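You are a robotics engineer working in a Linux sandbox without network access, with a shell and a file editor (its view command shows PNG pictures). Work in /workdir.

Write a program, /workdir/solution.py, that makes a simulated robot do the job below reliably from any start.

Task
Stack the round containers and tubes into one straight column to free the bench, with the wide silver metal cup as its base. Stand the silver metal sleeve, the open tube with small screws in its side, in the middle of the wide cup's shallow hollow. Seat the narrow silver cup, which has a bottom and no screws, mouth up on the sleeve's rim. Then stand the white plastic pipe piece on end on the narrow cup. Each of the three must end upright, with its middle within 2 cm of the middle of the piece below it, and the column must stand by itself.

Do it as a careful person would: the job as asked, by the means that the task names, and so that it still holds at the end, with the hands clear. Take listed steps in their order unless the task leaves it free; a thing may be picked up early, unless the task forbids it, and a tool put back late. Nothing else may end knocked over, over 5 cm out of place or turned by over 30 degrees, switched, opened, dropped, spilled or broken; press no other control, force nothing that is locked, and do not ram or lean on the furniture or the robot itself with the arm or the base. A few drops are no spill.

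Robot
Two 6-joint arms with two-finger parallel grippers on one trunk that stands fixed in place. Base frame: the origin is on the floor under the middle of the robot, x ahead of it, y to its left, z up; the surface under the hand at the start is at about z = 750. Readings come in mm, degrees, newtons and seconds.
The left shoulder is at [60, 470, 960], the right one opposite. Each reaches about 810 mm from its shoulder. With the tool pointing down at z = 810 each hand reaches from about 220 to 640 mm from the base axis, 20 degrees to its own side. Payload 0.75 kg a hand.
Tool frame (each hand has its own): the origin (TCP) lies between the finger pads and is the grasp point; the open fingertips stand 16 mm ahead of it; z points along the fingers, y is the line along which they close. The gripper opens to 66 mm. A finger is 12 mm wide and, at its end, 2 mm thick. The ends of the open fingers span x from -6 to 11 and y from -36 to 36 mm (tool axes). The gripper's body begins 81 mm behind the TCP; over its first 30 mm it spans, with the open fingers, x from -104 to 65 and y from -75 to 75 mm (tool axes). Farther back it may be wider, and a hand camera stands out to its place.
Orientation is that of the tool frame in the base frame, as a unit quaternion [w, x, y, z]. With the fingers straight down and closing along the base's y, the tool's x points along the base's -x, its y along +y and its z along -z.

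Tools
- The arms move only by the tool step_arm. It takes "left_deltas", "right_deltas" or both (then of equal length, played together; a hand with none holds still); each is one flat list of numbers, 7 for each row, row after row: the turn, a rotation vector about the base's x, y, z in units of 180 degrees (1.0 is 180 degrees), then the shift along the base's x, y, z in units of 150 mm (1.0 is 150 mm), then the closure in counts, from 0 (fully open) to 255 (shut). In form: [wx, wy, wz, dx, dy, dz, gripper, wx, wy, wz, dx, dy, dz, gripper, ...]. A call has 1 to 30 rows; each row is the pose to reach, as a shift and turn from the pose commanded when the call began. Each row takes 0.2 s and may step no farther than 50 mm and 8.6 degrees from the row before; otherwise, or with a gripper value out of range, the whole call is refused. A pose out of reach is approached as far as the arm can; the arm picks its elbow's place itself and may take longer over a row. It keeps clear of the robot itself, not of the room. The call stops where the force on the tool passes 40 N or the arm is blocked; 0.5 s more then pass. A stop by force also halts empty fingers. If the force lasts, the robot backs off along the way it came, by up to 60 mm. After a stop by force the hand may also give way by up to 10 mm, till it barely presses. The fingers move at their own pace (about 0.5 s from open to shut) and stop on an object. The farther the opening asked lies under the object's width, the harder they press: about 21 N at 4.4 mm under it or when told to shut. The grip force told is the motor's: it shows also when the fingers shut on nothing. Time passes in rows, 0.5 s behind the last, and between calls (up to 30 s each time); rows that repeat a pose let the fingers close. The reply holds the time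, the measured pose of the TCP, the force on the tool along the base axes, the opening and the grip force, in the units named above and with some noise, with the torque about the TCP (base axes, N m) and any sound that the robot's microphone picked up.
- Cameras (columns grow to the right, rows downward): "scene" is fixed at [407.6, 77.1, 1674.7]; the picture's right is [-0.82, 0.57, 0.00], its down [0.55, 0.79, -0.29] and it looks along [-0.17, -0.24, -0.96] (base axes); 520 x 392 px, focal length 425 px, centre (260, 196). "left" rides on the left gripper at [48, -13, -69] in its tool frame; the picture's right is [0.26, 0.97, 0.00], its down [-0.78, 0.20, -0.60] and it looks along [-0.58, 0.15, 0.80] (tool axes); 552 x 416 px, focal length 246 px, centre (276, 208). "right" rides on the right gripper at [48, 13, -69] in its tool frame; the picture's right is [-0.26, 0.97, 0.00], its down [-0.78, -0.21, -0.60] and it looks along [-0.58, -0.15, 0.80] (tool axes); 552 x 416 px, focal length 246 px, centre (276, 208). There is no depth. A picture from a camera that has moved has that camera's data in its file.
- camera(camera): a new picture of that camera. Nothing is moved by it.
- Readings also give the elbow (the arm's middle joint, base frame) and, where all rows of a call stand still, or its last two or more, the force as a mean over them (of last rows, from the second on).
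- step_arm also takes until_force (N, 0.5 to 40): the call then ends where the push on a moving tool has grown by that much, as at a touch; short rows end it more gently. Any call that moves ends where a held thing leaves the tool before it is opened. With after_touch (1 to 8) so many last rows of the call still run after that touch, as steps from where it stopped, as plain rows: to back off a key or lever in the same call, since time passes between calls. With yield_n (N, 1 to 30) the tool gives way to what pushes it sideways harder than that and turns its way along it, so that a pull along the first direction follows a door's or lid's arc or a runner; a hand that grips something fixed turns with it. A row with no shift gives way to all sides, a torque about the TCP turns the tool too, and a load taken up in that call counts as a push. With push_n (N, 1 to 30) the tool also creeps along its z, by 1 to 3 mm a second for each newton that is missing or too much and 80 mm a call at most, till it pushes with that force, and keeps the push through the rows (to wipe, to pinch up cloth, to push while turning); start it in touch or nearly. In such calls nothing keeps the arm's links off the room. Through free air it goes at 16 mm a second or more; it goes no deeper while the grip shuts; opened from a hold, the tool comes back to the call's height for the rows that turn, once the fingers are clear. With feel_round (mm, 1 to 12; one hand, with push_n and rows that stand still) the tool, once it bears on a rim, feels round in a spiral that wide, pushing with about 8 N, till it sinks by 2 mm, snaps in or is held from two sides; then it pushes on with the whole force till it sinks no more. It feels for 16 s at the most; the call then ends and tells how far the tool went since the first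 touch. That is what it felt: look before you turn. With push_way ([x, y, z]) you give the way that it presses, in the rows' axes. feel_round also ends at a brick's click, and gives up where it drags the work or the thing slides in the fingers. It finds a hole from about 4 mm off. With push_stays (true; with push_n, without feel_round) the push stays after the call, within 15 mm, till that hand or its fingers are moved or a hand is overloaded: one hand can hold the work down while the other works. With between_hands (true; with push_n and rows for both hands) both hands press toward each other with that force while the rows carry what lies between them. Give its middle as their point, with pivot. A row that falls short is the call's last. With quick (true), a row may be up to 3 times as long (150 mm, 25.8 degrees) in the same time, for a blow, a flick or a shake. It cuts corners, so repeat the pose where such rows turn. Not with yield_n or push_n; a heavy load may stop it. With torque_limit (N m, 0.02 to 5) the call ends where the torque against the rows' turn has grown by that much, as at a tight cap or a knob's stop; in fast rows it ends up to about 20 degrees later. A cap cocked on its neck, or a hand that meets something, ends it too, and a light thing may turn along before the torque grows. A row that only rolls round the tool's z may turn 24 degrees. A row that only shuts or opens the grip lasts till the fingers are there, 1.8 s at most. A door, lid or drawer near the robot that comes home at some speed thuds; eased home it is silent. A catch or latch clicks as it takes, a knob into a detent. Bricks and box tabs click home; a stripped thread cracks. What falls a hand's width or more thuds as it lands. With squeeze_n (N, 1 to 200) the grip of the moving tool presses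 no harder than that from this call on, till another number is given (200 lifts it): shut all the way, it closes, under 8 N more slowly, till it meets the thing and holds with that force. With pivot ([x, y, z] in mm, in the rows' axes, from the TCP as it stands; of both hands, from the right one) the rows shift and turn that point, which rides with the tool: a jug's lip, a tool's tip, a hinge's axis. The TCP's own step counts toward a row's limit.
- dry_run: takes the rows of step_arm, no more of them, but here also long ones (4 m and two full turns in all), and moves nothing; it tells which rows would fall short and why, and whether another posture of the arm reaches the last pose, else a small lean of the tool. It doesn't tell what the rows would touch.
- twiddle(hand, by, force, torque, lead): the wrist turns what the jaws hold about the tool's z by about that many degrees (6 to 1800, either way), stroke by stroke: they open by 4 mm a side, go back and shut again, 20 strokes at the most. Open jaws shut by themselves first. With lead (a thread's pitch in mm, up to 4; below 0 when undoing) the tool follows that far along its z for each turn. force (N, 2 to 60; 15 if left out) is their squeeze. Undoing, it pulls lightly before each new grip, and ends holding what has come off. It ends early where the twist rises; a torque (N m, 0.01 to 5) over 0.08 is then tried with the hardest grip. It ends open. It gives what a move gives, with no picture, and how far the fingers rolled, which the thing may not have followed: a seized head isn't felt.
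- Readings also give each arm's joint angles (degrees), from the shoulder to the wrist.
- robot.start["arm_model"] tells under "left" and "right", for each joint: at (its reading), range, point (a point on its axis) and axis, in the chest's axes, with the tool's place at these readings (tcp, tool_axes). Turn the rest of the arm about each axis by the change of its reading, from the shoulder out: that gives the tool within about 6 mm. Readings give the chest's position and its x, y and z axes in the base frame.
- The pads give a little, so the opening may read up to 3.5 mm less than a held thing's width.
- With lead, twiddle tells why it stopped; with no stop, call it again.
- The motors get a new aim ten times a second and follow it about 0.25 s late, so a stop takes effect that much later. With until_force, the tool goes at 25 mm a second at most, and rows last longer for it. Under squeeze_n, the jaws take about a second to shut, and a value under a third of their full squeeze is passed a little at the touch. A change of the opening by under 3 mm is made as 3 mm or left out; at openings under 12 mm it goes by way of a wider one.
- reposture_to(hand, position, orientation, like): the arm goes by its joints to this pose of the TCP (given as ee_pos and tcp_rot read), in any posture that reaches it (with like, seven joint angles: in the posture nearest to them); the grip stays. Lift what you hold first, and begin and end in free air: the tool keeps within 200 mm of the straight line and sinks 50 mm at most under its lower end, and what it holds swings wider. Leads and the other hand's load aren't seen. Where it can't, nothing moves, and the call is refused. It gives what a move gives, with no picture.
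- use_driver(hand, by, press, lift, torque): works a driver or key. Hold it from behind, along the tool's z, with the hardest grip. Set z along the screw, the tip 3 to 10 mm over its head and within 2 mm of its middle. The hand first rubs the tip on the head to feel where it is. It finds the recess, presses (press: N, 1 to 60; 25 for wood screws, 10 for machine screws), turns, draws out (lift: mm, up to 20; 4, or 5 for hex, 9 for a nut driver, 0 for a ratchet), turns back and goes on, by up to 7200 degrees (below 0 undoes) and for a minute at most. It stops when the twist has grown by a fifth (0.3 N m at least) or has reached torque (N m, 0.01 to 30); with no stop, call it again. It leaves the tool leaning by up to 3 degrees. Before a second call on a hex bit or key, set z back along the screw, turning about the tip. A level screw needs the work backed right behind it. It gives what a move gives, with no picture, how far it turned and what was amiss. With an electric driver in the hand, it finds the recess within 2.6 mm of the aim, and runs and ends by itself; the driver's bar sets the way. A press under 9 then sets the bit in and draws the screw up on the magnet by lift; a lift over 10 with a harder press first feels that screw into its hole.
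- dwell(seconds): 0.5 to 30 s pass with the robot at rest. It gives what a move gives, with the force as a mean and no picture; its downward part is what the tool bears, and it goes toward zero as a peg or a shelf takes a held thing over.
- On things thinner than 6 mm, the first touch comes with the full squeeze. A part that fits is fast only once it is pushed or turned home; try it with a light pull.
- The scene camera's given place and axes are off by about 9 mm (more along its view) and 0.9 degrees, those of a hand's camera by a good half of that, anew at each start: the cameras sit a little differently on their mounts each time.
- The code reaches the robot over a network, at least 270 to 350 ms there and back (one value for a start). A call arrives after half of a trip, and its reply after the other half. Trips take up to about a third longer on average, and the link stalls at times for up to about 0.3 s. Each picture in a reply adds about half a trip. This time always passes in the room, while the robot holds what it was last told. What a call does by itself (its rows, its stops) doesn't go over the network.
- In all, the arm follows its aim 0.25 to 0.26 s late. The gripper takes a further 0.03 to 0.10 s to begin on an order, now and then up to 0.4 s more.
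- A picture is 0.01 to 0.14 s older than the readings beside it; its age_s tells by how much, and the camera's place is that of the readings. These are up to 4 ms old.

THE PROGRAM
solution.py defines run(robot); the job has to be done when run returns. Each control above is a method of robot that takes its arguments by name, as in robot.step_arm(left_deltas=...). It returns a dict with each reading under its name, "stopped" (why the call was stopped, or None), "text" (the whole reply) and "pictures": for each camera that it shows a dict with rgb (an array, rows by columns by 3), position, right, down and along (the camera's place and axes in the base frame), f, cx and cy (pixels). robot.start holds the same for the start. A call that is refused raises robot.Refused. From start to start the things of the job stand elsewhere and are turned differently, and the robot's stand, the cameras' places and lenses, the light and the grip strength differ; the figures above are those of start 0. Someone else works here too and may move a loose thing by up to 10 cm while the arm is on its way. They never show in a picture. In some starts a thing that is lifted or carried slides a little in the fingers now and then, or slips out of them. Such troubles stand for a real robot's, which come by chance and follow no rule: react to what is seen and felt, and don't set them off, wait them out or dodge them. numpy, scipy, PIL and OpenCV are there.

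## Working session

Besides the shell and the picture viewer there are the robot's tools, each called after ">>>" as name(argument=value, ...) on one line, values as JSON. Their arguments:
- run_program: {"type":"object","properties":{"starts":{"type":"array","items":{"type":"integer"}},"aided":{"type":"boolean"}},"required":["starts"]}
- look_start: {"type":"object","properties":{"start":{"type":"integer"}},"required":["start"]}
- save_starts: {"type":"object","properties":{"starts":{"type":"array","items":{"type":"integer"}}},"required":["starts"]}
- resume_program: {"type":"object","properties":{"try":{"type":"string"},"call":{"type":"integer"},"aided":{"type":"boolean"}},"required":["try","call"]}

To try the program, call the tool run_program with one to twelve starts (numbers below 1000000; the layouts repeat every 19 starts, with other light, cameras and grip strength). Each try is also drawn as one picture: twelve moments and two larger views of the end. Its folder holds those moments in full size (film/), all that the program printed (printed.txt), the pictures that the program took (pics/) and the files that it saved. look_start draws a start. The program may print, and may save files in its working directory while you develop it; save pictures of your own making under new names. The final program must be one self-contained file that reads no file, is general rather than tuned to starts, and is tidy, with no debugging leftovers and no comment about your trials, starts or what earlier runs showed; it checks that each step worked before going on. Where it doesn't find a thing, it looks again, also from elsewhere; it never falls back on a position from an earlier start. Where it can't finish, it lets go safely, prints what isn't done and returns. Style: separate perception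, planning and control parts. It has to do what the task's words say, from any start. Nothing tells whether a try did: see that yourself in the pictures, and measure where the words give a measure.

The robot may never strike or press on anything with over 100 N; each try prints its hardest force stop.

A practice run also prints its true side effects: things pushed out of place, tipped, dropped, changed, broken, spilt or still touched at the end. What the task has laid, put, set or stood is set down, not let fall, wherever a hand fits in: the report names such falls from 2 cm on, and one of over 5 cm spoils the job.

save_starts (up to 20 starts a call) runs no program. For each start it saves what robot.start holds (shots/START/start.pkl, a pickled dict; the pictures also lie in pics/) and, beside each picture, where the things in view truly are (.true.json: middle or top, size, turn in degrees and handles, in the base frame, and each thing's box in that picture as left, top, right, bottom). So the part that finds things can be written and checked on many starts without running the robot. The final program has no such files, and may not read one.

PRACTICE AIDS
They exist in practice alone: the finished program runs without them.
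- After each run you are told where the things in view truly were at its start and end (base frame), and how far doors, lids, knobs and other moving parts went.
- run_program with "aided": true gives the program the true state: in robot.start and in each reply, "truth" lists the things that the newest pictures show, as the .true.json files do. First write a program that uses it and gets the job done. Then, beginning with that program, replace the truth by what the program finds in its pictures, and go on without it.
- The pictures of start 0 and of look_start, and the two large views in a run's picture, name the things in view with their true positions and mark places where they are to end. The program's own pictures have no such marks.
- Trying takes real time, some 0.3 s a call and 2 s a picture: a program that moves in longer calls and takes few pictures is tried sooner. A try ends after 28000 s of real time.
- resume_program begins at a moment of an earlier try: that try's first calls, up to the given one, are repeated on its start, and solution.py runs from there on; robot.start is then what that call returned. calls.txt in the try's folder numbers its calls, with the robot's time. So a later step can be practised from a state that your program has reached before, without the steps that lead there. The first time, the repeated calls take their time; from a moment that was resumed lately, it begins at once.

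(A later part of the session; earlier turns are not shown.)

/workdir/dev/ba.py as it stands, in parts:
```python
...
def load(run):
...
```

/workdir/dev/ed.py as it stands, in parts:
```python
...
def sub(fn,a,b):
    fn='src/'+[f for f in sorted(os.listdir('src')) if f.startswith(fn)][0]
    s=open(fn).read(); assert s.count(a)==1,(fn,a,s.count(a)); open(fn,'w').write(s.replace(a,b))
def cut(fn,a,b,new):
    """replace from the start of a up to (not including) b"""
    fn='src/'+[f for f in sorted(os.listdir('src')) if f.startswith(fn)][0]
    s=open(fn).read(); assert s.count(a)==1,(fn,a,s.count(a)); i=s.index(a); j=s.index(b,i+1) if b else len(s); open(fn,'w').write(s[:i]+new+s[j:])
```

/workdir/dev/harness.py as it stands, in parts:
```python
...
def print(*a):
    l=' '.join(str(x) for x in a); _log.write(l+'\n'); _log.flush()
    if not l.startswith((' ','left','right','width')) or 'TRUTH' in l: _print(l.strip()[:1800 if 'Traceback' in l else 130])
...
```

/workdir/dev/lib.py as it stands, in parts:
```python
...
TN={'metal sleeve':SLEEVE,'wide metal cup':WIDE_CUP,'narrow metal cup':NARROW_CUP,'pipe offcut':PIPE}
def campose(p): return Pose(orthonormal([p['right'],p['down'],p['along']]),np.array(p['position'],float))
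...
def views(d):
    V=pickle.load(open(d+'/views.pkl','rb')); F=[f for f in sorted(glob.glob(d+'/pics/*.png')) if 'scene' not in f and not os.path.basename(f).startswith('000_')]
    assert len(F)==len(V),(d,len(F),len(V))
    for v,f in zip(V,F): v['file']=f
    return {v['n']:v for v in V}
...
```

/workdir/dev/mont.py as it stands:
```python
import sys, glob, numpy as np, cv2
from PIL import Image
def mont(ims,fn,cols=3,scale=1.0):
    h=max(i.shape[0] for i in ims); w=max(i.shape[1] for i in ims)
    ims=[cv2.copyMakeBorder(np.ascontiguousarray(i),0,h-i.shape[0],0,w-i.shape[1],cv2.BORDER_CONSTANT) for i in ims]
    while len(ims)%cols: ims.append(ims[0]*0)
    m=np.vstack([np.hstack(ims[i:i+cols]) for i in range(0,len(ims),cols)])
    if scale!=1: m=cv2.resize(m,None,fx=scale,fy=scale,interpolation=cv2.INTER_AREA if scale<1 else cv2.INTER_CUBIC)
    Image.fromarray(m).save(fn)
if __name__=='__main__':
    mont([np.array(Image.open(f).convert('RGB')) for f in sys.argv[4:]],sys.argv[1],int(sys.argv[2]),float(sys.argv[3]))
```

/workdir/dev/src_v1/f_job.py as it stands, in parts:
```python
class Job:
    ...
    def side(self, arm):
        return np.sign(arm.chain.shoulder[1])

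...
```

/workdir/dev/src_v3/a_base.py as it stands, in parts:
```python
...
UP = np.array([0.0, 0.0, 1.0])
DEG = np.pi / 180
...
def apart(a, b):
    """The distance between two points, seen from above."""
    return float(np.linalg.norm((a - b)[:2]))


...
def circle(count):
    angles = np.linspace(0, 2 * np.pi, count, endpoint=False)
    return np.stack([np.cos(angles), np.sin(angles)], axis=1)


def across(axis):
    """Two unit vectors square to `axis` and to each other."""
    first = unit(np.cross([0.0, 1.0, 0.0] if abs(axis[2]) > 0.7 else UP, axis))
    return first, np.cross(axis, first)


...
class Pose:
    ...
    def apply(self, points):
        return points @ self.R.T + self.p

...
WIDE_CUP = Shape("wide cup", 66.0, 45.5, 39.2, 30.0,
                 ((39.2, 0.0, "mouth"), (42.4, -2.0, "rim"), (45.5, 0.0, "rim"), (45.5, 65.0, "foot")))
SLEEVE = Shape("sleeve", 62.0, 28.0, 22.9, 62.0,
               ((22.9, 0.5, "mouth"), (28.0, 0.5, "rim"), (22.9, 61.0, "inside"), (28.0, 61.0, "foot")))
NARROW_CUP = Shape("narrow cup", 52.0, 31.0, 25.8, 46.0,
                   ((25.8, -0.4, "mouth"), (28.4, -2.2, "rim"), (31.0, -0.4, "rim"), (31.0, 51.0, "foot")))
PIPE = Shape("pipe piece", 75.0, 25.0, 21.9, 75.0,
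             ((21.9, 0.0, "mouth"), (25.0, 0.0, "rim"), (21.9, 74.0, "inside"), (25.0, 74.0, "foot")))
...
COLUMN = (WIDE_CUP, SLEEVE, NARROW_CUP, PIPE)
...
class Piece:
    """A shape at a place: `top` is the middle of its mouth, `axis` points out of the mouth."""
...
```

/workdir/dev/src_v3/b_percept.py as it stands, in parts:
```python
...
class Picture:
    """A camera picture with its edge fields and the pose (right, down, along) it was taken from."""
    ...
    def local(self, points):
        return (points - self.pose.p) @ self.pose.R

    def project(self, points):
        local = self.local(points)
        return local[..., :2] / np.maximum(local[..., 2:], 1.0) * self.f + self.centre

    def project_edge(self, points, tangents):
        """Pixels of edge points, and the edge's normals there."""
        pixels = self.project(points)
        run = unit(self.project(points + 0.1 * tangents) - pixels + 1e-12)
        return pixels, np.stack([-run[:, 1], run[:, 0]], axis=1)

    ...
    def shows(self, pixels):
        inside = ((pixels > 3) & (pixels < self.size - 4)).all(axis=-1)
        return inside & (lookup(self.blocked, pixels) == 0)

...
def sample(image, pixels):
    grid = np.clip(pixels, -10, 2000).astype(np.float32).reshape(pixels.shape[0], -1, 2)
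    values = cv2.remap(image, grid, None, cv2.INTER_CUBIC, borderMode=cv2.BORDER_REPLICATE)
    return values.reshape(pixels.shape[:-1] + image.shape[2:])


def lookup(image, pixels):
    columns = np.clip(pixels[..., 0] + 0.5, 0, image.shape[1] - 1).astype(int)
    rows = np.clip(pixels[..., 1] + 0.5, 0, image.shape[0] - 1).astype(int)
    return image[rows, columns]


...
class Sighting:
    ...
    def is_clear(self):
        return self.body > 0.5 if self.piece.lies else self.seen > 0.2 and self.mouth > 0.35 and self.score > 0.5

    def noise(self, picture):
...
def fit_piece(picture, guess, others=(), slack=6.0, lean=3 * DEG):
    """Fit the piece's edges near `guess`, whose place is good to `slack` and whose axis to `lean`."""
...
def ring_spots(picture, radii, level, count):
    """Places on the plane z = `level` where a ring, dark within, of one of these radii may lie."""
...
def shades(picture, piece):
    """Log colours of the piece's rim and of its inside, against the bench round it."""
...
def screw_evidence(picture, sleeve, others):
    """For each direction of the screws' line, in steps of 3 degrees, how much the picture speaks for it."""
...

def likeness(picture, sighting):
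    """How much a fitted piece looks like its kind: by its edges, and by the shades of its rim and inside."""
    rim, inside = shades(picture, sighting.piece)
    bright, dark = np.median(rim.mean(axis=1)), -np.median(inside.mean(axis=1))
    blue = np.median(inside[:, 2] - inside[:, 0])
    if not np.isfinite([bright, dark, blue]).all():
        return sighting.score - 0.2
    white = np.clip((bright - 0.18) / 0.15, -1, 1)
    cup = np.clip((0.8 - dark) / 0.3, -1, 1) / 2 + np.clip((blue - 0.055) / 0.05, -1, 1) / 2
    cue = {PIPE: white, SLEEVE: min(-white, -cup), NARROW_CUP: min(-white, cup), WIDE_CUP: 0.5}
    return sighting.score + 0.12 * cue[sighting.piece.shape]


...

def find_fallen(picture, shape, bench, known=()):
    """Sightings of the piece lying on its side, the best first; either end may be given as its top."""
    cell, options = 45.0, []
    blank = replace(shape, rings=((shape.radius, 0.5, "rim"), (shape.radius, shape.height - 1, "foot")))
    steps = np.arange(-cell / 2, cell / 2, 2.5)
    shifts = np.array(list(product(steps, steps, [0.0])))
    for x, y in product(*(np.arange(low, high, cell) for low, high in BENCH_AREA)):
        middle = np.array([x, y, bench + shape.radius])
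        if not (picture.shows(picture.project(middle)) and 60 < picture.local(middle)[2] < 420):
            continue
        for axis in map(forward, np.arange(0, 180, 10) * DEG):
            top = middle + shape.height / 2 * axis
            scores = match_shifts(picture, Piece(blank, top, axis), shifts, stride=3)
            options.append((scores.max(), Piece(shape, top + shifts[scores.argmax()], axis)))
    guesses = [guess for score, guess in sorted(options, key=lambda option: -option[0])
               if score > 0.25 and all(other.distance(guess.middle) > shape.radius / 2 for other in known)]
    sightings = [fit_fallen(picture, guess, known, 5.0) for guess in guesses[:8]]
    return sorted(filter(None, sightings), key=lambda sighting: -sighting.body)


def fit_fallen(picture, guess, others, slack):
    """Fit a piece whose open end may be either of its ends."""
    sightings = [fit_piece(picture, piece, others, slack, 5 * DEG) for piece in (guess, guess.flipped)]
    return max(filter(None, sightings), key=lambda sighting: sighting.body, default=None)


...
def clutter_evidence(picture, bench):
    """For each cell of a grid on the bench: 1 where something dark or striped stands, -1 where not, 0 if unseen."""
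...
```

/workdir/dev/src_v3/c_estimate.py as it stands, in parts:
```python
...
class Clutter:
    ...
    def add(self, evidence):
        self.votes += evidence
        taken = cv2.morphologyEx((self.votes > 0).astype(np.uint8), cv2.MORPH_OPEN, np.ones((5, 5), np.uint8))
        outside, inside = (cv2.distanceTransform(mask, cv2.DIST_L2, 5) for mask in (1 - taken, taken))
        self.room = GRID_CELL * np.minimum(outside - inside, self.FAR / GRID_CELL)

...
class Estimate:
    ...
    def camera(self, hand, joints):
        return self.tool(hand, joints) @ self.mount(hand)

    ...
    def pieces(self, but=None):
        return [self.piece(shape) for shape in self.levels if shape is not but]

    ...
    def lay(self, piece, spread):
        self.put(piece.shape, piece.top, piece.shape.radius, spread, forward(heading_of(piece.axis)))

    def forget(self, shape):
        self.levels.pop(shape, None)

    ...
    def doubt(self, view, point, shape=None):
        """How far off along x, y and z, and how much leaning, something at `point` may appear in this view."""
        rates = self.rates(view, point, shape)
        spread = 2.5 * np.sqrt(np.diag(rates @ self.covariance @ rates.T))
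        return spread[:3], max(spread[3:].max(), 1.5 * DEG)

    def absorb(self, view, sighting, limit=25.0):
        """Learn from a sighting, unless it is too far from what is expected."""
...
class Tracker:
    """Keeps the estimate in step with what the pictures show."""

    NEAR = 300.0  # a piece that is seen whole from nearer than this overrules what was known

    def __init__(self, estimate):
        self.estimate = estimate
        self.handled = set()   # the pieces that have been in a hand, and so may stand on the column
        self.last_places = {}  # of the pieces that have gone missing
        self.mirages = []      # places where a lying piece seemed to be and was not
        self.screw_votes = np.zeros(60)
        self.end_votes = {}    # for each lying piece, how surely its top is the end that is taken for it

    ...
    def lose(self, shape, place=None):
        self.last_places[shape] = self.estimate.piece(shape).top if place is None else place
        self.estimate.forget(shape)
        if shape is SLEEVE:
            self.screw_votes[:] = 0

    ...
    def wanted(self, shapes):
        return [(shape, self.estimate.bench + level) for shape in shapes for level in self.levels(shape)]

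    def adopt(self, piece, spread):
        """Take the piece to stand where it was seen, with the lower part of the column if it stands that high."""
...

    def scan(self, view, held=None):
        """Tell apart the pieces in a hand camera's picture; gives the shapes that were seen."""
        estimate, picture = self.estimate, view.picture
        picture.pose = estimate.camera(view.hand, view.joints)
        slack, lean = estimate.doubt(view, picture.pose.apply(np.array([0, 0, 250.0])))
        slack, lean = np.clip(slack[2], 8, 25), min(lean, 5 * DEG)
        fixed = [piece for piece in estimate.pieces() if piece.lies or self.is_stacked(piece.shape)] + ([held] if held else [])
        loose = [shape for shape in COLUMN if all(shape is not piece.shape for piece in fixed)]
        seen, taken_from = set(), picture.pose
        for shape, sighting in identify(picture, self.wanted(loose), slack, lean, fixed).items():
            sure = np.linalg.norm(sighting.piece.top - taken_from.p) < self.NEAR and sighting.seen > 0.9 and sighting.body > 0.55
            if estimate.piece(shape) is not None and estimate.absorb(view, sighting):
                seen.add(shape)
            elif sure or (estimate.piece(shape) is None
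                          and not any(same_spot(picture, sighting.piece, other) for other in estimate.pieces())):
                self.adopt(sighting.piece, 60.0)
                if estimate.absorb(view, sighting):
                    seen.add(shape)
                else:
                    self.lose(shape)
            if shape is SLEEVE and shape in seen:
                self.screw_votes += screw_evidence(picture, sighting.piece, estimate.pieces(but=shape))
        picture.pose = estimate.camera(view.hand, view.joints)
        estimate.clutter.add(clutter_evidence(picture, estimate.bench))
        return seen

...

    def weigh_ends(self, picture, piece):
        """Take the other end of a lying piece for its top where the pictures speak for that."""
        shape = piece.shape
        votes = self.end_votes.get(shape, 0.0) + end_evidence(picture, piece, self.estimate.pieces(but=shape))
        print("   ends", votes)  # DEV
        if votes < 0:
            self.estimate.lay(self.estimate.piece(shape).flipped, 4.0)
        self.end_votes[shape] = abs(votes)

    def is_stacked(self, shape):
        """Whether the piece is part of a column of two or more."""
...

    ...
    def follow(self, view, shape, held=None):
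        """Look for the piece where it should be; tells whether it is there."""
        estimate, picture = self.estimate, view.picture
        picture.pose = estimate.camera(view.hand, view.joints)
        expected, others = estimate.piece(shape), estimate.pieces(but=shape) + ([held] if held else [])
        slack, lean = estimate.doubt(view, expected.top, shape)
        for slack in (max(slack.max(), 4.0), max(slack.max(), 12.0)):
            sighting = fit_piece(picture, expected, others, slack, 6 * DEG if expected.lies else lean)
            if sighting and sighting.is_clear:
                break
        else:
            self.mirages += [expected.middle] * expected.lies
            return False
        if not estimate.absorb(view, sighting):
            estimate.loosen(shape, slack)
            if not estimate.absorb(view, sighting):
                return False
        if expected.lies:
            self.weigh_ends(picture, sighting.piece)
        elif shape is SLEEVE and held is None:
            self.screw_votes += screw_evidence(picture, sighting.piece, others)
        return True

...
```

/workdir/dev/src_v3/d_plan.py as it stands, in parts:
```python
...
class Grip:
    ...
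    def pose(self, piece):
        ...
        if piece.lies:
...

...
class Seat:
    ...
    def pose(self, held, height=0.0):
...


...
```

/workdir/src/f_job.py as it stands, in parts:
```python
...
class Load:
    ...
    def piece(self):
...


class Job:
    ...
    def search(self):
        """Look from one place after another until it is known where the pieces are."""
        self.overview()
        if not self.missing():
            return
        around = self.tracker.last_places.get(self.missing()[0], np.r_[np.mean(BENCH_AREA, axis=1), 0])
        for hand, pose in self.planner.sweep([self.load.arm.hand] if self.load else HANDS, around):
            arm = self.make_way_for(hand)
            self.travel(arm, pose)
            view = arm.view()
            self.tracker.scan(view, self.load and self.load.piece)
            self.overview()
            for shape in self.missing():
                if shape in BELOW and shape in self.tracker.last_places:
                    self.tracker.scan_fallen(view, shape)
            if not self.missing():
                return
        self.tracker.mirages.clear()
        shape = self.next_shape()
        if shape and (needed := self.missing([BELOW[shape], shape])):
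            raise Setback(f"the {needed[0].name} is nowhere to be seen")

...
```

View /workdir/dev/m.png

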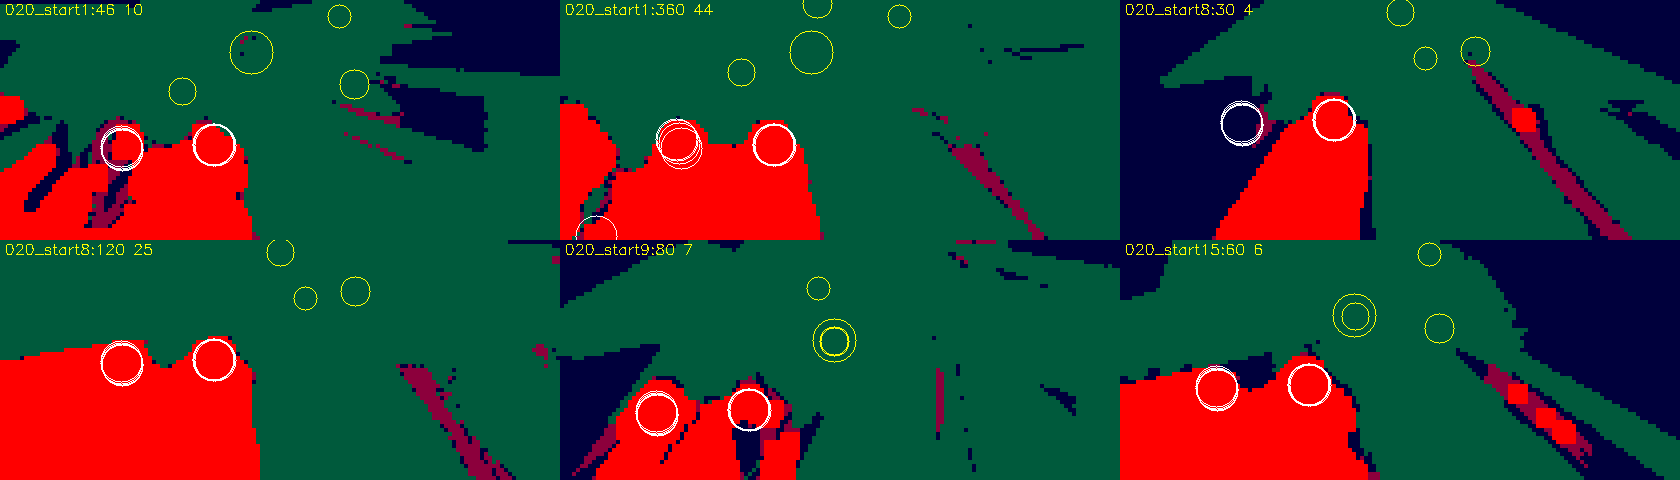

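```bash
cd /workdir && cat dev/t_clut.py dev/ds_id.py dev/ds_feat.py; ls runs | tail -30; ls runs/020_start1 | head -20
```

```text
exec(open('/workdir/dev/lib.py').read())
import re
ims=[]
for a in sys.argv[1:]:
    d,upto=a.split(':'); d='/workdir/runs/'+d; V=views(d); log=open(d+'/log.txt').read()
    ns=[n for n in sorted({int(x) for x in re.findall(r'\[(\d+)\] (?:identify|find_fallen)',log)}&set(V)) if n<=int(upto)]
    C=Clutter(); T={}
    for n in ns:
        C.add(clutter_evidence(pic(V[n]),V[n]['bench']))
        for t in V[n]['truth']:
            if 'brush' in t['name'] or t['name'] in TN: T[t['name'],round(t['centre'][2]/15)*('brush' in t['name'])]=t
    im=np.dstack([np.where(C.room<0,255,np.where(C.votes>0,140,0)),np.where(C.votes<0,90,0),np.where(C.room<0,0,60)]).astype(np.uint8)
    im=cv2.resize(im,None,fx=4,fy=4,interpolation=cv2.INTER_NEAREST)
    for t in T.values():
        c=((np.array(t['centre'][:2])-GRID_CORNER)/GRID_CELL+.5)*4; cv2.circle(im,(int(c[1]),int(c[0])),int(t['size'][0]/4),(255,255,255) if 'brush' in t['name'] else (255,255,0),1)
    cv2.putText(im,a+' %d'%len(ns),(4,14),0,.5,(255,255,0)); ims.append(im)
    print([ (t['size']) for t in T.values() if 'brush' in t['name']][:8:3])
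mont(ims,'/workdir/dev/m.png',3)
exec(open('/workdir/dev/lib.py').read())
import re
part=int(sys.argv[1]); out=[]
dirs=[d for d in sorted(glob.glob('/workdir/runs/0*')) if os.path.basename(d)[:3] in ('018','019','020')]
for d in dirs[part::2]:
    V=views(d); log=open(d+'/log.txt').read()
    ns=sorted({int(x) for x in re.findall(r'\[(\d+)\] (?:identify|find_fallen)',log)}&set(V))
    if len(ns)>26: ns=[ns[int(i)] for i in np.linspace(0,len(ns)-1,26)]
    for n in ns:
        v=V[n]; p=pic(v); T={TN[t['name']]:t for t in v['truth'] if t['name'] in TN}
        for shape in COLUMN:
            level=v['bench']+shape.height
            for spot in ring_spots(p,shape.bore*np.array([.93,1,1.07]),level,6):
                s=fit_piece(p,Piece(shape,spot,UP),[],10.,3*DEG)
                if s and s.seen>0.45 and s.mouth>0.3 and s.score>0.45:
                    eye=p.pose.p; lab=None
                    for sh,t in T.items():
                        top=np.array(t['centre'])+[0,0,sh.height/2]
                        if t['tilt']<10 and angle_between(top-eye,s.piece.top-eye)<(22/np.linalg.norm(top-eye)+0.05): lab=(sh.name,top[2]-750-sh.height>15)
                    out.append(dict(d=d,n=n,shape=shape.name,top=s.piece.top,axis=s.piece.axis,mouth=s.mouth,body=s.body,seen=s.seen,score=s.score,level=level,lab=lab))
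pickle.dump(out,open(f'/workdir/dev/ds_id{part}.pkl','wb')); print(len(out))
exec(open('/workdir/dev/lib.py').read())
D=sum((pickle.load(open(f'/workdir/dev/ds_id{i}.pkl','rb')) for i in (0,1)),[])
def wall(picture,piece):
    u,v=across(piece.axis); eye=picture.pose.p-piece.middle
    ring=circle(48)@[u,v]; ring=ring[ring@eye>piece.shape.radius+0.3*np.linalg.norm(eye-(eye@piece.axis)*piece.axis)]
    pts=(piece.top+piece.shape.radius*ring[:,None]-np.linspace(.15,.85,12)[:,None]*piece.shape.height*piece.axis).reshape(-1,3)
    if not len(pts): return np.nan,np.nan,0
    px,nm=picture.project_edge(pts,np.tile(piece.axis,(len(pts),1))); sh=picture.shows(px)
    if sh.sum()<12: return np.nan,np.nan,0
    px,nm=px[sh],nm[sh]; sl=sample(picture.slope,px); ax=np.abs(sl[:,0]*nm[:,1]-sl[:,1]*nm[:,0])
    c=np.log(lookup(picture.rgb,px)); 
    return np.mean(ax**2/(ax**2+picture.grain**2)), np.percentile(c[:,0]-c[:,2],75)-np.median(np.log(picture.rgb[::8,::8,0]/picture.rgb[::8,::8,2])),sh.sum()
last=None
for r in D:
    if (r['d'],r['n'])!=last:
        if not last or last[0]!=r['d']: V=views(r['d'])
        last=(r['d'],r['n']); p=pic(V[r['n']])
    pc=Piece(BY[r['shape']],r['top'],r['axis']); r['rough'],r['red'],r['cnt']=wall(p,pc)
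    rim,ins=shades(p,pc); r['bright']=np.median(rim.mean(1)); r['dark']=-np.median(ins.mean(1)); r['blue']=np.median(ins[:,2]-ins[:,0])
    r['dist']=np.linalg.norm(pc.top-p.pose.p); r['slant']=np.degrees(np.arccos((p.pose.p[2]-pc.top[2])/r['dist']))
    r['like']=likeness(p,Sighting(pc,None,r['mouth'],r['body'],r['seen']))
    r['kind']='false' if r['lab'] is None else 'stacked' if r['lab'][1] else 'ok' if r['lab'][0]==r['shape'] else 'wrong'
pickle.dump(D,open('/workdir/dev/ds_feat.pkl','wb'))
013_start4
014_start4
015_start4
016_start0
016_start16
016_start4
017_start0
017_start1
017_start2
017_start9
018_start0
018_start3
018_start4
018_start5
018_start6
018_start7
019_start3
019_start7
020_start1
020_start10
020_start11
020_start12
020_start13
020_start15
020_start16
020_start17
020_start2
020_start6
020_start8
020_start9
calls.txt
film
film.png
log.pkl
log.txt
ov_004.jpg
ov_007.jpg
ov_009.jpg
ov_011.jpg
ov_014.jpg
ov_017.jpg
ov_019.jpg
ov_021.jpg
ov_023.jpg
ov_026.jpg
ov_029.jpg
ov_033.jpg
ov_036.jpg
ov_043.jpg
ov_046.jpg
```

```bash
cd /workdir && for d in runs/01[789]* runs/020*; do echo "== $d"; grep -E "TRUTH|^Looking|^Not done|^calls" $d/log.txt | cut -c1-150 | head -7; done
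```

```text
== runs/017_start0
   [161] TRUTH moved narrow metal cup [311.0, -75.0, 874.0] [316.0, -81.0, 876.0] tilt 4
   [190] TRUTH moved narrow metal cup [311.0, -76.0, 874.0] [313.0, -83.0, 874.0] tilt 0
Not done: the pipe piece does not stand in the middle of the narrow cup.
calls 246 clock 423.7 cpu 33
== runs/017_start1
   [226] TRUTH moved narrow metal cup [393.0, -62.0, 874.0] [398.0, -62.0, 874.0] tilt 0
   [274] TRUTH moved narrow metal cup [396.0, -56.0, 874.0] [398.0, -60.0, 874.0] tilt 0
   [284] TRUTH moved narrow metal cup [396.0, -59.0, 874.0] [395.0, -55.0, 874.0] tilt 0
   [287] TRUTH moved narrow metal cup [396.0, -55.0, 874.0] [397.0, -59.0, 874.0] tilt 0
calls 332 clock 618.6 cpu 33
== runs/017_start2
   [117] TRUTH moved narrow metal cup [473.0, 65.0, 874.0] [468.0, 72.0, 874.0] tilt 0
   [188] TRUTH moved narrow metal cup [468.0, 70.0, 874.0] [464.0, 69.0, 874.0] tilt 0
   [277] TRUTH moved narrow metal cup [465.0, 70.0, 874.0] [464.0, 66.0, 874.0] tilt 0
   [279] TRUTH moved narrow metal cup [464.0, 66.0, 874.0] [471.0, 67.0, 874.0] tilt 0
calls 299 clock 544.1 cpu 36
== runs/017_start9
   [105] TRUTH moved narrow metal cup [498.0, -15.0, 874.0] [496.0, -19.0, 874.0] tilt 0
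Not done: the pipe piece does not stand in the middle of the narrow cup.
calls 180 clock 324.4 cpu 56
== runs/018_start0
Looking again: the left arm was stopped: stopped in row 6 (left hand): the held thing left the tool; the commanded pose is now the measured one.
calls 132 clock 242.3 cpu 29
== runs/018_start3
Looking again: the left arm was stopped: stopped in row 3 (left hand): the force on the tool passed its limit at 40 N (the readings are from after the
Looking again: the left arm was stopped: stopped in row 3 (left hand): the force on the tool passed its limit at 40 N (the readings are from after the
Looking again: the left arm was stopped: stopped in row 3 (left hand): the force on the tool passed its limit at 40 N (the readings are from after the
Looking again: the left arm was stopped: stopped in row 3 (left hand): the force on the tool passed its limit at 40 N (the readings are from after the
Looking again: the left arm was stopped: stopped in row 4 (left hand): the force on the tool passed its limit at 40 N (the readings are from after the
Looking again: the left arm was stopped: stopped in row 4 (left hand): the force on the tool passed its limit at 40 N (the readings are from after the
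Looking again: the left arm was stopped: stopped in row 3 (left hand): the force on the tool passed its limit at 40 N (the readings are from after the
== runs/018_start4
   [104] TRUTH moved narrow metal cup [288.0, -27.0, 874.0] [290.0, -31.0, 874.0] tilt 0
calls 112 clock 209.3 cpu 21
== runs/018_start5
   [13] TRUTH moved metal sleeve [425.0, -223.0, 781.0] [493.0, -179.0, 781.0] tilt 0
Looking again: the sleeve is not where it was.
Looking again: the left arm was stopped: stopped in row 5 (left hand): the held thing left the tool; the commanded pose is now the measured one.
calls 165 clock 302.9 cpu 46
== runs/018_start6
Looking again: the narrow cup is not where it was.
Looking again: a piece is not where it was.
Looking again: the narrow cup is not where it was.
Looking again: a piece is not where it was.
Looking again: the narrow cup is not where it was.
Looking again: the narrow cup is not where it was.
Looking again: a piece is not where it was.
== runs/018_start7
   [12] TRUTH moved metal sleeve [369.0, -231.0, 781.0] [412.0, -187.0, 781.0] tilt 0
Looking again: the sleeve is not where it was.
   [117] TRUTH moved metal sleeve [337.0, -49.0, 817.0] [339.0, -52.0, 819.0] tilt 6
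   [117] TRUTH moved narrow metal cup [335.0, -46.0, 874.0] [341.0, -53.0, 877.0] tilt 6
Looking again: the pipe piece caught on the rim.
Looking again: the left arm was stopped: stopped in row 3 (left hand): the force on the tool passed its limit at 40 N (the readings are from after the
Looking again: the left arm was stopped: stopped in row 3 (left hand): the force on the tool passed its limit at 40 N (the readings are from after the
== runs/019_start3
Looking again: the narrow cup is not where it was.
   [135] TRUTH moved narrow metal cup [420.0, -17.0, 874.0] [422.0, -21.0, 874.0] tilt 0
   [176] TRUTH moved narrow metal cup [421.0, -21.0, 874.0] [418.0, -18.0, 874.0] tilt 0
   [189] TRUTH moved narrow metal cup [421.0, -20.0, 874.0] [418.0, -17.0, 874.0] tilt 0
   [224] TRUTH moved narrow metal cup [421.0, -20.0, 874.0] [417.0, -18.0, 874.0] tilt 0
calls 250 clock 503.6 cpu 39
== runs/019_start7
   [115] TRUTH moved narrow metal cup [338.0, -51.0, 874.0] [335.0, -48.0, 874.0] tilt 0
   [128] TRUTH moved narrow metal cup [336.0, -51.0, 874.0] [336.0, -46.0, 874.0] tilt 0
   [173] TRUTH moved narrow metal cup [333.0, -51.0, 874.0] [335.0, -45.0, 874.0] tilt 0
   [189] TRUTH moved narrow metal cup [339.0, -51.0, 874.0] [338.0, -46.0, 874.0] tilt 0
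   [210] TRUTH moved narrow metal cup [337.0, -48.0, 874.0] [338.0, -53.0, 874.0] tilt 0
   [252] TRUTH moved narrow metal cup [336.0, -52.0, 874.0] [334.0, -48.0, 874.0] tilt 0
   [255] TRUTH moved narrow metal cup [334.0, -49.0, 874.0] [337.0, -53.0, 874.0] tilt 0
== runs/020_start1
   [12] TRUTH moved metal sleeve [392.0, -281.0, 781.0] [432.0, -223.0, 781.0] tilt 0
Looking again: the sleeve is not where it was.
Looking again: the right arm was stopped (stopped in row 9 (right hand): the held thing left the tool; the commanded pose is now the measured one).
Looking again: the right arm was stopped (stopped in row 17 (right hand): the held thing left the tool; the commanded pose is now the measured one).
Looking again: the sleeve is not where it was.
Looking again: the sleeve is not where it was.
Looking again: the sleeve is not where it was.
== runs/020_start10
   [9] TRUTH moved metal sleeve [347.0, -286.0, 781.0] [400.0, -289.0, 781.0] tilt 0
Looking again: the sleeve is not where it was.
   [122] TRUTH moved narrow metal cup [453.0, 37.0, 874.0] [456.0, 33.0, 874.0] tilt 0
calls 130 clock 249.4 cpu 38
== runs/020_start11
calls 105 clock 192.2 cpu 27
== runs/020_start12
calls 130 clock 230.9 cpu 28
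== runs/020_start13
calls 111 clock 198.7 cpu 27
== runs/020_start15
calls 110 clock 219.1 cpu 27
== runs/020_start16
   [9] TRUTH moved metal sleeve [384.0, -198.0, 781.0] [368.0, -245.0, 781.0] tilt 0
   [10] TRUTH moved metal sleeve [368.0, -245.0, 781.0] [355.0, -280.0, 781.0] tilt 0
Looking again: the sleeve is not where it was.
Looking again: the right arm was stopped (stopped in row 9 (right hand): the held thing left the tool; the commanded pose is now the measured one).
Looking again: no steady way to take the pipe piece was found.
calls 247 clock 467.0 cpu 69
== runs/020_start17
Looking again: the pipe piece is not where it was.
Looking again: the pipe piece is not where it was.
Looking again: the pipe piece is not where it was.
Looking again: the pipe piece is not where it was.
Looking again: the pipe piece is not where it was.
Looking again: the pipe piece could not be centred over the column.
calls 226 clock 412.1 cpu 56
== runs/020_start2
Looking again: the sleeve is not where it was.
Looking again: the sleeve is not where it was.
Looking again: the sleeve is not where it was.
Looking again: the sleeve is not where it was.
Looking again: the sleeve is not where it was.
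Looking again: the sleeve is not where it was.
Looking again: the sleeve is not where it was.
== runs/020_start6
Looking again: the left arm was stopped (stopped in row 10 (left hand): the held thing left the tool; the commanded pose is now the measured one).
Looking again: no hand can take the narrow cup where it is.
Looking again: no hand can take the narrow cup where it is.
Looking again: no hand can take the narrow cup where it is.
Looking again: no hand can take the narrow cup where it is.
Not done: the narrow cup does not stand in the middle of the sleeve.
Not done: the pipe piece does not stand in the middle of the narrow cup.
== runs/020_start8
Looking again: the right arm was stopped (stopped in row 13 (right hand): the held thing left the tool; the commanded pose is now the measured one).
Looking again: the sleeve is not where it was.
Looking again: no hand can take the sleeve where it is.
Looking again: the sleeve is not where it was.
Looking again: the sleeve is not where it was.
Looking again: the sleeve is not where it was.
Looking again: the sleeve is not where it was.
== runs/020_start9
Looking again: the pipe piece is not where it was.
Looking again: the pipe piece is not where it was.
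Looking again: the pipe piece is not where it was.
Looking again: the pipe piece is not where it was.
Looking again: the pipe piece is not where it was.
Looking again: the pipe piece is not where it was.
Looking again: the pipe piece is not where it was.
```

```bash
cd /workdir && cat dev/slips.py; cat dev/calls.py; cat dev/ov.py; cat dev/t_plan.py
```

```text
import pickle,sys,glob,numpy as np
np.set_printoptions(suppress=True,precision=1,linewidth=200)
N=('metal sleeve','narrow metal cup','pipe offcut')
for d in sys.argv[1:]:
    try: L=pickle.load(open(d+'/log.pkl','rb'))
    except Exception as e: print(d,'no log'); continue
    g=None
    for i,(n,k,o) in enumerate(L):
        if n!='step_arm': continue
        h=list(k)[0].split('_')[0]; c=k[h+'_deltas'][6]
        if c and g is None: g=(i,o['clock'],np.array(o[h+'_ee_pos']),o[h+'_grip_width'],o[h+'_gripper_force'])
        if o['stopped'] and 'left the tool' in o['stopped']:
            print(d,h,'grasp call',g[0],'w',g[3],'F',g[4],'slip call',i,'after %.1fs'%(o['clock']-g[1]),'moved',np.array(o[h+'_ee_pos'])-g[2],o['stopped'][:18],'of',len(k[h+'_deltas'])//7,'at',g[2])
        if not c: g=None
import pickle,sys,numpy as np
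np.set_printoptions(suppress=True,precision=1,linewidth=220)
L=pickle.load(open('/workdir/runs/'+sys.argv[1]+'/log.pkl','rb'))
for i in range(int(sys.argv[2]),int(sys.argv[3])+1):
    n,k,o=L[i-1]
    if n!='step_arm': print(i,n); continue
    h='left' if 'left_deltas' in k else 'right'; d=np.reshape(k[h+'_deltas'],(-1,7))
    print(i,h[0],len(d),'d',d[-1,3:6]*150,d[-1,:3]*180,'pos',np.array(o[h+'_ee_pos']),'F',np.array(o[h+'_wrist_force']),'w',o[h+'_grip_width'],'j',np.array(o[h+'_joint angles'])[[0,1,3,4,5,6]],(o['stopped'] or '')[:30])
import sys
from PIL import Image
ims=[Image.open(f'/workdir/runs/{sys.argv[1]}/ov_{int(n):03d}.jpg') for n in sys.argv[2:]]
W,H=ims[0].size; c=min(len(ims),2 if len(ims)<=4 else 3); m=Image.new('RGB',(c*W,-(-len(ims)//c)*H))
for i,im in enumerate(ims): m.paste(im,(i%c*W,i//c*H))
m.save('/workdir/dev/m.png')
exec(open('/workdir/dev/lib.py').read())
import time
def truth(s):
    T={}
    for c in ('scene','left','right'):
        for t in json.load(open(f'/workdir/shots/{s}/pics/000_{c}.true.json'))['things']:
            T[(t['name'],tuple(t['centre']))]=t
    return list(T.values())
def setup(s):
    for s2 in (s,s+19,s+38):
        T=truth(s2)
        if len({t['name'] for t in T}&set(TN))==4: break
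    st=pickle.load(open(f'/workdir/shots/{s2}/start.pkl','rb'))
    chest=Pose(orthonormal(st['chest axes']),np.array(st['chest position']))
    E=Estimate({h:Chain(st['arm_model'][h],chest) for h in HANDS})
    for h in HANDS: E.mounts[h]=toolpose(st,h).inverse()@campose(st['pictures'][h])
    clutter=[Piece(Shape('b',t['size'][2],t['size'][0]/2,0,0,()),np.array(t['centre'])+[0,0,t['size'][2]/2],UP) for t in T if 'brush' in t['name']]
    for t in T:
        if t['name'] in TN: E.put(TN[t['name']],t['centre'],TN[t['name']].height,1)
        if t['name']=='metal sleeve': scr=(t['yaw']+90)*DEG
    return E,clutter,scr
if __name__=='__main__':
  for s in range(19):
    E,clutter,scr=setup(s)
    P=Planner(E); K=Tracker(E); line=f'{s:2d} W{E.piece(WIDE_CUP).top[:2]} '
    t0=time.time()
    for base,sh in zip(COLUMN,COLUMN[1:]):
        seat=K.seat(sh); pc=E.piece(sh)
        g=P.grip(pc,seat,scr if sh is SLEEVE else None)
        if g:
            pk=g.pose(pc); held=g.held(pc); h2=P.placing(g.hand,held,seat)[1] or 0; pl=place_pose(held,seat,h2)
            line+=f'| {g.hand[0]} t{g.tilt/DEG:2.0f} h{g.heading/DEG:4.0f},{h2/DEG:4.0f} c{P.cost:4.1f} s{P.stretch(g.hand,pk):.2f},{P.stretch(g.hand,raised_to(pl,P.carry_level(sh),held.foot)):.3f} {"" if P.lookout(g.hand,E.piece(base).top,130) else "NOLOOK"}'
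        else: line+='| FAIL '
        E.put(sh,seat,column_level(sh),1)
    print(line,'%.1fs'%(time.time()-t0),len(list(P.sweep(HANDS,seat))))
```

```bash
cd /workdir && cat > dev/falls.py <<'EOF'
# where slipped pieces came to rest
import glob,pickle,re,numpy as np,sys
np.set_printoptions(suppress=True,precision=0,linewidth=200)
N={'sleeve':'metal sleeve','narrow cup':'narrow metal cup','pipe piece':'pipe offcut'}
for d in sorted(glob.glob('/workdir/runs/0*')):
    if d.split('/')[-1][:3]<sys.argv[1]: continue
    try: log=open(d+'/log.txt').read(); V=pickle.load(open(d+'/views.pkl','rb')); L=pickle.load(open(d+'/log.pkl','rb'))
    except Exception: continue
    for n in map(int,re.findall(r'\[(\d+)\] STOPPED[^\n]*left the tool',log)):
        b=[v for v in V if v['n']<n and v['held']]
        name=b[-1]['held'][0] if b and n-b[-1]['n']<6 else None
        h='left' if 'left_deltas' in L[n-1][1] else 'right'
        a=[t for v in V if v['n']>n for t in v['truth'] if name and t['name']==N[name]]
        print(d.split('/')[-1],n,name,'tcp',np.array(L[n-1][2][h+'_ee_pos']),'->',a and (a[0]['centre'],a[0]['tilt']))
EOF
python dev/falls.py 010
```

```text
017_start0 56 None tcp [373. 151. 878.] -> []
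017_start1 30 None tcp [ 393. -271.  830.] -> []
018_start0 57 None tcp [373. 152. 825.] -> []
018_start5 78 narrow cup tcp [439.  43. 828.] -> ([438.0, 40.0, 776.0], 0)
020_start1 37 sleeve tcp [ 403. -129.  890.] -> ([479.0, -199.0, 778.0], 90)
020_start1 65 None tcp [ 440. -162.  819.] -> []
020_start16 37 sleeve tcp [ 442. -205.  878.] -> ([410.0, -227.0, 781.0], 0)
020_start6 52 None tcp [490.  76. 861.] -> []
020_start8 22 sleeve tcp [240. -15. 892.] -> ([320.0, -4.0, 778.0], 90)
```

```bash
cd /workdir && cat dev/t_id.py; cat dev/ed.py; cat dev/x_ease.py; cat dev/t_right.py; cat > /tmp/q.py <<'EOF'
import pickle,numpy as np
D=pickle.load(open('/workdir/dev/ds_feat.pkl','rb'))
for k in ('ok','wrong','false'):
    R=[r for r in D if r['kind']==k and r['seen']>.55 and r['mouth']>.5 and r['score']>.55]
    v=np.array([np.nan_to_num(r['rough'])+2*max(np.nan_to_num(r['red']),0) for r in R])
    print(k,len(R),np.percentile(v,[1,5,25,50,75,95,99]).round(2),(v<.55).mean(),(v<.5).mean())
EOF
python /tmp/q.py
```

```text
exec(open('/workdir/dev/lib.py').read())
import time
ok=0;wrong=0;miss=0
for s in range(0,59):
    st=pickle.load(open(f'/workdir/shots/{s}/start.pkl','rb'))
    T={TN[t['name']]:np.array(t['centre']) for c in ('scene','left','right') for t in json.load(open(f'/workdir/shots/{s}/pics/000_{c}.true.json'))['things'] if t['name'] in TN}
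    p=Picture(st['pictures']['scene'],campose(st['pictures']['scene']))
    f=identify(p,[(sh,750+sh.height) for sh in COLUMN],20,2*DEG)
    for sh in COLUMN:
        if sh not in f: miss+=1; continue
        if sh in T and np.linalg.norm((f[sh].piece.top-T[sh])[:2])<40: ok+=1
        else:
            wrong+=1; print(s,sh.name,f[sh].piece.top,'%.2f'%f[sh].score,[k.name for k,v in T.items() if np.linalg.norm((f[sh].piece.top-v)[:2])<40])
print(ok,wrong,miss)
import os; os.chdir('/workdir')
def sub(fn,a,b):
    fn='src/'+[f for f in sorted(os.listdir('src')) if f.startswith(fn)][0]
    s=open(fn).read(); assert s.count(a)==1,(fn,a,s.count(a)); open(fn,'w').write(s.replace(a,b))
def cut(fn,a,b,new):
    """replace from the start of a up to (not including) b"""
    fn='src/'+[f for f in sorted(os.listdir('src')) if f.startswith(fn)][0]
    s=open(fn).read(); assert s.count(a)==1,(fn,a,s.count(a)); i=s.index(a); j=s.index(b,i+1) if b else len(s); open(fn,'w').write(s[:i]+new+s[j:])

_work=Job.work
def _work2(self):
    arm=self.arms['left']; P=self.planner
    for s in (0.93,0.95,0.97):
        far=hand_pose(np.array([760.,200,1030]),-20*DEG,15*DEG)
        try:
            arm.go(P.within_reach('left',far,0.85),speed=150.); arm.go(P.within_reach('left',far,s),speed=60.); f=arm.force
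            arm.go(P.within_reach('left',far,0.85),speed=60.); print('X ok',s,f)
        except Trouble as t:
            p=arm.pose.p; print('X stop',s,'%.3f'%P.stretch('left',arm.pose))
            try: arm.ease(); print('X eased %.3f'%P.stretch('left',arm.pose),arm.pose.p-p,arm.force)
            except Trouble as t: print('X ease failed',t)
    P.stretch_limits['left']=0.975
    _work(self)
Job.work=_work2
exec(open('/workdir/dev/t_plan.py').read().split("if __name__")[0])
rng=np.random.default_rng(0); res=[]
for s in range(19):
    E,clutter,scr=setup(s); P=Planner(E); K=Tracker(E); out=[]; t0=time.time()
    for sh in COLUMN[1:]:
        p0=E.piece(sh).top; w=E.piece(WIDE_CUP).top; E.forget(sh)
        for i in range(4):
            p=p0+rng.uniform(0,.7)*(w-p0)+rng.uniform(30,110)*forward(rng.uniform(0,6.28))
            if p[0]<260 or any(apart(p,o.top)<o.shape.radius+42 for o in E.pieces()+clutter): continue
            ax=forward(rng.uniform(0,6.28)); pc=Piece(sh,np.r_[p[:2],750+sh.radius]+ax*sh.height/2,ax)
            try:
                g=P.righting(pc) or 1/0; out.append(f"{g.hand[0]}{g.tilt/DEG:.0f}{"f"*g.by_foot}:{P.cost:.0f}"); res.append(1)
            except ZeroDivisionError: out.append('F(%s %d,%d h%d)'%(sh.name[0],*p[:2],heading_of(ax)/DEG)); res.append(0)
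        E.put(sh,w,column_level(sh),1)
    print(s,*out,'%.1fs'%((time.time()-t0)/len(out)))
print(np.mean(res),len(res))
ok 543 [0.   0.01 0.05 0.1  0.19 0.39 0.45] 0.998158379373849 0.992633517495396
wrong 702 [0.   0.01 0.03 0.12 0.25 0.43 0.54] 0.99002849002849 0.9829059829059829
false 133 [0.34 0.37 1.09 1.49 1.69 1.94 2.06] 0.09022556390977443 0.09022556390977443
```

```bash
cd /workdir && cp -r src dev/src_v4 && cat > /tmp/e.py <<'EOF'
exec(open('/workdir/dev/ed.py').read())
sub('b','''        return self.body > 0.5 if self.piece.lies else self.seen > 0.2 and self.mouth > 0.35 and self.score > 0.5
''','''        return self.body > 0.5 if self.piece.lies else self.seen > 0.2 and self.mouth > 0.2 and max(self.score, self.body) > 0.5

    def is_telling(self, picture, reach):
        """Whether the piece is seen whole, from above and from within `reach`, so that its kind is sure."""
        view = picture.pose.p - self.piece.top
        return self.seen > 0.85 and self.body > 0.5 and np.linalg.norm(view) < min(reach, 2 * view[2])
''')
cut('b','def likeness(picture, sighting):','def find_fallen','''def is_plain(picture, piece):
    """Whether the wall that faces the camera is neither striped nor brown, as those of other round things are."""
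    ring, eye = circle(48) @ across(piece.axis), picture.pose.p - piece.middle
    ring = ring[ring @ eye > piece.shape.radius + 0.3 * np.linalg.norm(np.cross(eye, piece.axis))]
    depths = np.linspace(0.15, 0.85, 12)[:, None] * piece.shape.height
    points = (piece.top + piece.shape.radius * ring[:, None] - depths * piece.axis).reshape(-1, 3)
    points = points[picture.shows(picture.project(points))]
    if len(points) < 12:
        return True
    pixels, normals = picture.project_edge(points, piece.axis)
    lengthwise = (sample(picture.slope, pixels) * normals[:, ::-1] * [1, -1]).sum(-1) ** 2
    redness = np.log(picture.rgb[..., 0] / picture.rgb[..., 2])
    brown = np.percentile(lookup(redness, pixels), 75) - np.median(redness[::8, ::8])
    return np.mean(lengthwise / (lengthwise + picture.grain ** 2)) + 2 * max(brown, 0) < 0.55


def likeness(picture, sighting):
    """How much a fitted piece looks like its kind: by its edges, and by the shades of its rim and inside."""
    rim, inside = shades(picture, sighting.piece)
    bright, dark = np.median(rim.mean(axis=1)), -np.median(inside.mean(axis=1))
    blue = np.median(inside[:, 2] - inside[:, 0])
    edges = 0.3 * sighting.mouth + 0.7 * sighting.body
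    if not np.isfinite([bright, dark, blue]).all():
        return edges - 0.2
    white = np.clip((bright - 0.18) / 0.15, -1, 1)
    cup = np.clip((0.8 - dark) / 0.3, -1, 1) / 2 + np.clip((blue - 0.055) / 0.05, -1, 1) / 2
    cue = {PIPE: white, SLEEVE: min(-white, -cup), NARROW_CUP: min(-white, cup), WIDE_CUP: 0.5}
    return edges + 0.1 * cue[sighting.piece.shape]


def rivals(picture, piece, other):
    """Whether two pieces claim the same spot of the picture; one that stands on the other does not."""
    sizes = [picture.f * part.shape.radius / picture.local(part.top)[2] for part in (piece, other)]
    stacked = abs(piece.top[2] - other.top[2]) > 25 > apart(piece.top, other.top) and min(sizes) < 0.85 * max(sizes)
    return not stacked and np.linalg.norm(picture.project(piece.top) - picture.project(other.top)) < max(sizes)


def identify(picture, wanted, slack, lean, known=(), favour=lambda sighting: 0.0):
    """Sightings of upright pieces, away from the `known` ones.  `wanted` lists (shape, height of its top)."""
    options = []
    for shape, level in wanted:
        for spot in ring_spots(picture, shape.bore * np.array([0.93, 1.0, 1.07]), level, 6):
            guess = Piece(shape, spot, UP)
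            if any(rivals(picture, guess, other) for other in known):
                continue
            sighting = fit_piece(picture, guess, known, slack, lean)
            if sighting and sighting.seen > 0.55 and sighting.mouth > 0.4 and sighting.score > 0.54 \\
                    and is_plain(picture, sighting.piece):
                misfit = (sighting.piece.top[2] - level) / (slack + 0.02 * np.linalg.norm(spot - picture.pose.p))
                options.append((likeness(picture, sighting) - 0.15 * misfit ** 2 + favour(sighting), sighting))
    found = {}
    for merit, sighting in sorted(options, key=lambda option: -option[0]):
        taken = any(rivals(picture, sighting.piece, other.piece) for other in found.values())
        if merit > 0.55 and not taken and sighting.piece.shape not in found:
            found[sighting.piece.shape] = sighting
    return found


''')
sub('b','''               if score > 0.25 and all(other.distance(guess.middle) > shape.radius / 2 for other in known)]
    sightings = [fit_fallen(picture, guess, known, 5.0) for guess in guesses[:8]]
''','''               if score > 0.25 and all(other.distance(guess.middle) > shape.radius / 2 for other in known)]
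    plain = (guess for guess in guesses if is_plain(picture, guess))
    sightings = [fit_fallen(picture, guess, known, 5.0) for guess in islice(plain, 8)]
''')
# tracker
sub('c','''    NEAR = 300.0  # a piece that is seen whole from nearer than this overrules what was known
''','''    FAR = 420.0   # a missing piece is only taken to be found when it is seen from nearer than this
    NEAR = 300.0  # and from nearer than this, a sighting overrules what was known
''')
sub('c','''        self.last_places = {}  # of the pieces that have gone missing
        self.mirages = []      # places where a lying piece seemed to be and was not
''','''        self.last_places = {}  # of the pieces that have gone missing
''')
cut('c','    def scan(self, view, held=None):','    def weigh_ends','''    def favour(self, view, sighting):
        """What speaks for a sighting, or against it, given where that piece is thought to be."""
        shape, expected = sighting.piece.shape, self.estimate.piece(sighting.piece.shape)
        if expected is None:
            return 0.0
        distance = np.linalg.norm(sighting.piece.top - expected.top)
        if distance < np.clip(np.linalg.norm(self.estimate.doubt(view, expected.top, shape)[0]), 15, 45):
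            return 0.15
        return 0.0 if distance < 120 else -0.15

    def scan(self, view, held=None):
        """Tell apart the pieces in a hand camera's picture; gives the shapes that were seen."""
        estimate, picture = self.estimate, view.picture
        picture.pose = estimate.camera(view.hand, view.joints)
        slack, lean = estimate.doubt(view, picture.pose.apply(np.array([0, 0, 250.0])))
        slack, lean = np.clip(slack[2], 8, 25), min(lean, 5 * DEG)
        fixed = [piece for piece in estimate.pieces() if piece.lies or self.is_stacked(piece.shape)] + ([held] if held else [])
        loose = [shape for shape in COLUMN if all(shape is not piece.shape for piece in fixed)]
        seen = set()
        for shape, sighting in identify(picture, self.wanted(loose), slack, lean, fixed, partial(self.favour, view)).items():
            disputed = estimate.piece(shape) is not None or any(rivals(picture, sighting.piece, other) for other in estimate.pieces())
            if estimate.piece(shape) is not None and estimate.absorb(view, sighting):
                seen.add(shape)
            elif sighting.is_telling(picture, self.NEAR if disputed else self.FAR):
                self.adopt(sighting.piece, 60.0)
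                if estimate.absorb(view, sighting):
                    seen.add(shape)
                else:
                    self.lose(shape)
            if shape is SLEEVE and shape in seen:
                self.screw_votes += screw_evidence(picture, sighting.piece, estimate.pieces(but=shape))
        picture.pose = estimate.camera(view.hand, view.joints)
        estimate.clutter.add(clutter_evidence(picture, estimate.bench))
        return seen

    def scan_fallen(self, view, shape):
        """Look for the piece lying on its side."""
        estimate = self.estimate
        for sighting in find_fallen(view.picture, shape, estimate.bench, estimate.pieces()):
            if sighting.body > 0.6:
                estimate.lay(sighting.piece, 60.0)
                if estimate.absorb(view, sighting):
                    self.end_votes[shape] = 0.0
                    self.weigh_ends(view.picture, sighting.piece)
                    return
                estimate.forget(shape)

''')
sub('c','''            self.mirages += [expected.middle] * expected.lies
''','')
sub('f','''        self.tracker.mirages.clear()
''','')
EOF
python /tmp/e.py && export OMP_NUM_THREADS=1 OPENBLAS_NUM_THREADS=1 && time python dev/t_id.py
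```

```text
165 0 71
real	0m58.512s
user	0m57.461s
sys	0m0.909s
```

```bash
cd /workdir && export OMP_NUM_THREADS=1 OPENBLAS_NUM_THREADS=1 && cat > dev/ds_scene.py <<'EOF'
exec(open('/workdir/dev/lib.py').read())
src=open('/workdir/src/b_percept.py').read(); i=src.index('def is_plain'); j=src.index('def likeness')
exec(src[i:j].replace('is_plain','plain_parts').replace('return True','return 0,0').replace('return np.mean(lengthwise / (lengthwise + picture.grain ** 2)) + 2 * max(brown, 0) < 0.55','return np.mean(lengthwise / (lengthwise + picture.grain ** 2)),brown'))
out=[]
for s in range(0,59):
    st=pickle.load(open(f'/workdir/shots/{s}/start.pkl','rb'))
    T={TN[t['name']]:np.array(t['centre']) for c in ('scene','left','right') for t in json.load(open(f'/workdir/shots/{s}/pics/000_{c}.true.json'))['things'] if t['name'] in TN}
    p=Picture(st['pictures']['scene'],campose(st['pictures']['scene']))
    for sh in COLUMN:
        level=750+sh.height
        for spot in ring_spots(p,sh.bore*np.array([.93,1,1.07]),level,6):
            g=fit_piece(p,Piece(sh,spot,UP),[],20.,2*DEG)
            if g and g.seen>.55 and g.mouth>.4 and g.score>.5:
                lab=[k.name for k,v in T.items() if apart(g.piece.top,v)<40]
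                out.append(dict(s=s,shape=sh.name,lab=lab[0] if lab else None,mouth=g.mouth,body=g.body,like=likeness(p,g),misfit=(g.piece.top[2]-level)/(20+.02*np.linalg.norm(spot-p.pose.p)),plain=plain_parts(p,g.piece),top=g.piece.top))
pickle.dump(out,open('/workdir/dev/ds_scene.pkl','wb'))
for k in ('ok','wrong','false'):
    R=[r for r in out if k==('false' if r['lab'] is None else 'ok' if r['lab']==r['shape'] else 'wrong')]
    print(k,len(R))
    for f in ('mouth','body','like','misfit','plain'): print('  ',f,np.percentile([r[f] for r in R],[1,5,25,50,75,95,99],axis=0).T)
EOF
python dev/ds_scene.py
```

```text
ok 231
   mouth [0.6  0.72 0.93 1.02 1.07 1.16 1.18]
   body [0.44 0.54 0.67 0.75 0.84 0.99 1.06]
   like [0.55 0.66 0.82 0.89 0.96 1.11 1.17]
   misfit [-0.68 -0.51 -0.32 -0.13  0.04  0.32  0.45]
   plain [[ 0.    0.08  0.25  0.35  0.47  0.84  0.97]
 [-0.09 -0.06 -0.01  0.02  0.04  0.07  0.09]]
wrong 238
   mouth [0.44 0.5  0.73 1.   1.06 1.15 1.17]
   body [0.35 0.44 0.55 0.65 0.77 0.95 1.  ]
   like [0.41 0.44 0.53 0.64 0.77 0.91 1.  ]
   misfit [-2.25 -1.92 -1.39 -0.06  0.49  1.04  1.52]
   plain [[ 0.    0.15  0.26  0.38  0.52  0.87  0.98]
 [-0.1  -0.06 -0.01  0.01  0.03  0.07  0.09]]
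false 33
   mouth [0.41 0.43 0.5  0.62 0.98 1.08 1.14]
   body [0.31 0.41 0.53 0.6  0.64 0.84 0.93]
   like [0.39 0.43 0.57 0.6  0.68 0.83 0.89]
   misfit [-2.32 -1.95 -0.93 -0.16  0.26  1.27  1.31]
   plain [[ 0.04  0.18  0.32  0.52  0.8   0.85  0.86]
 [-0.06 -0.04  0.01  0.05  0.31  0.53  0.69]]
```

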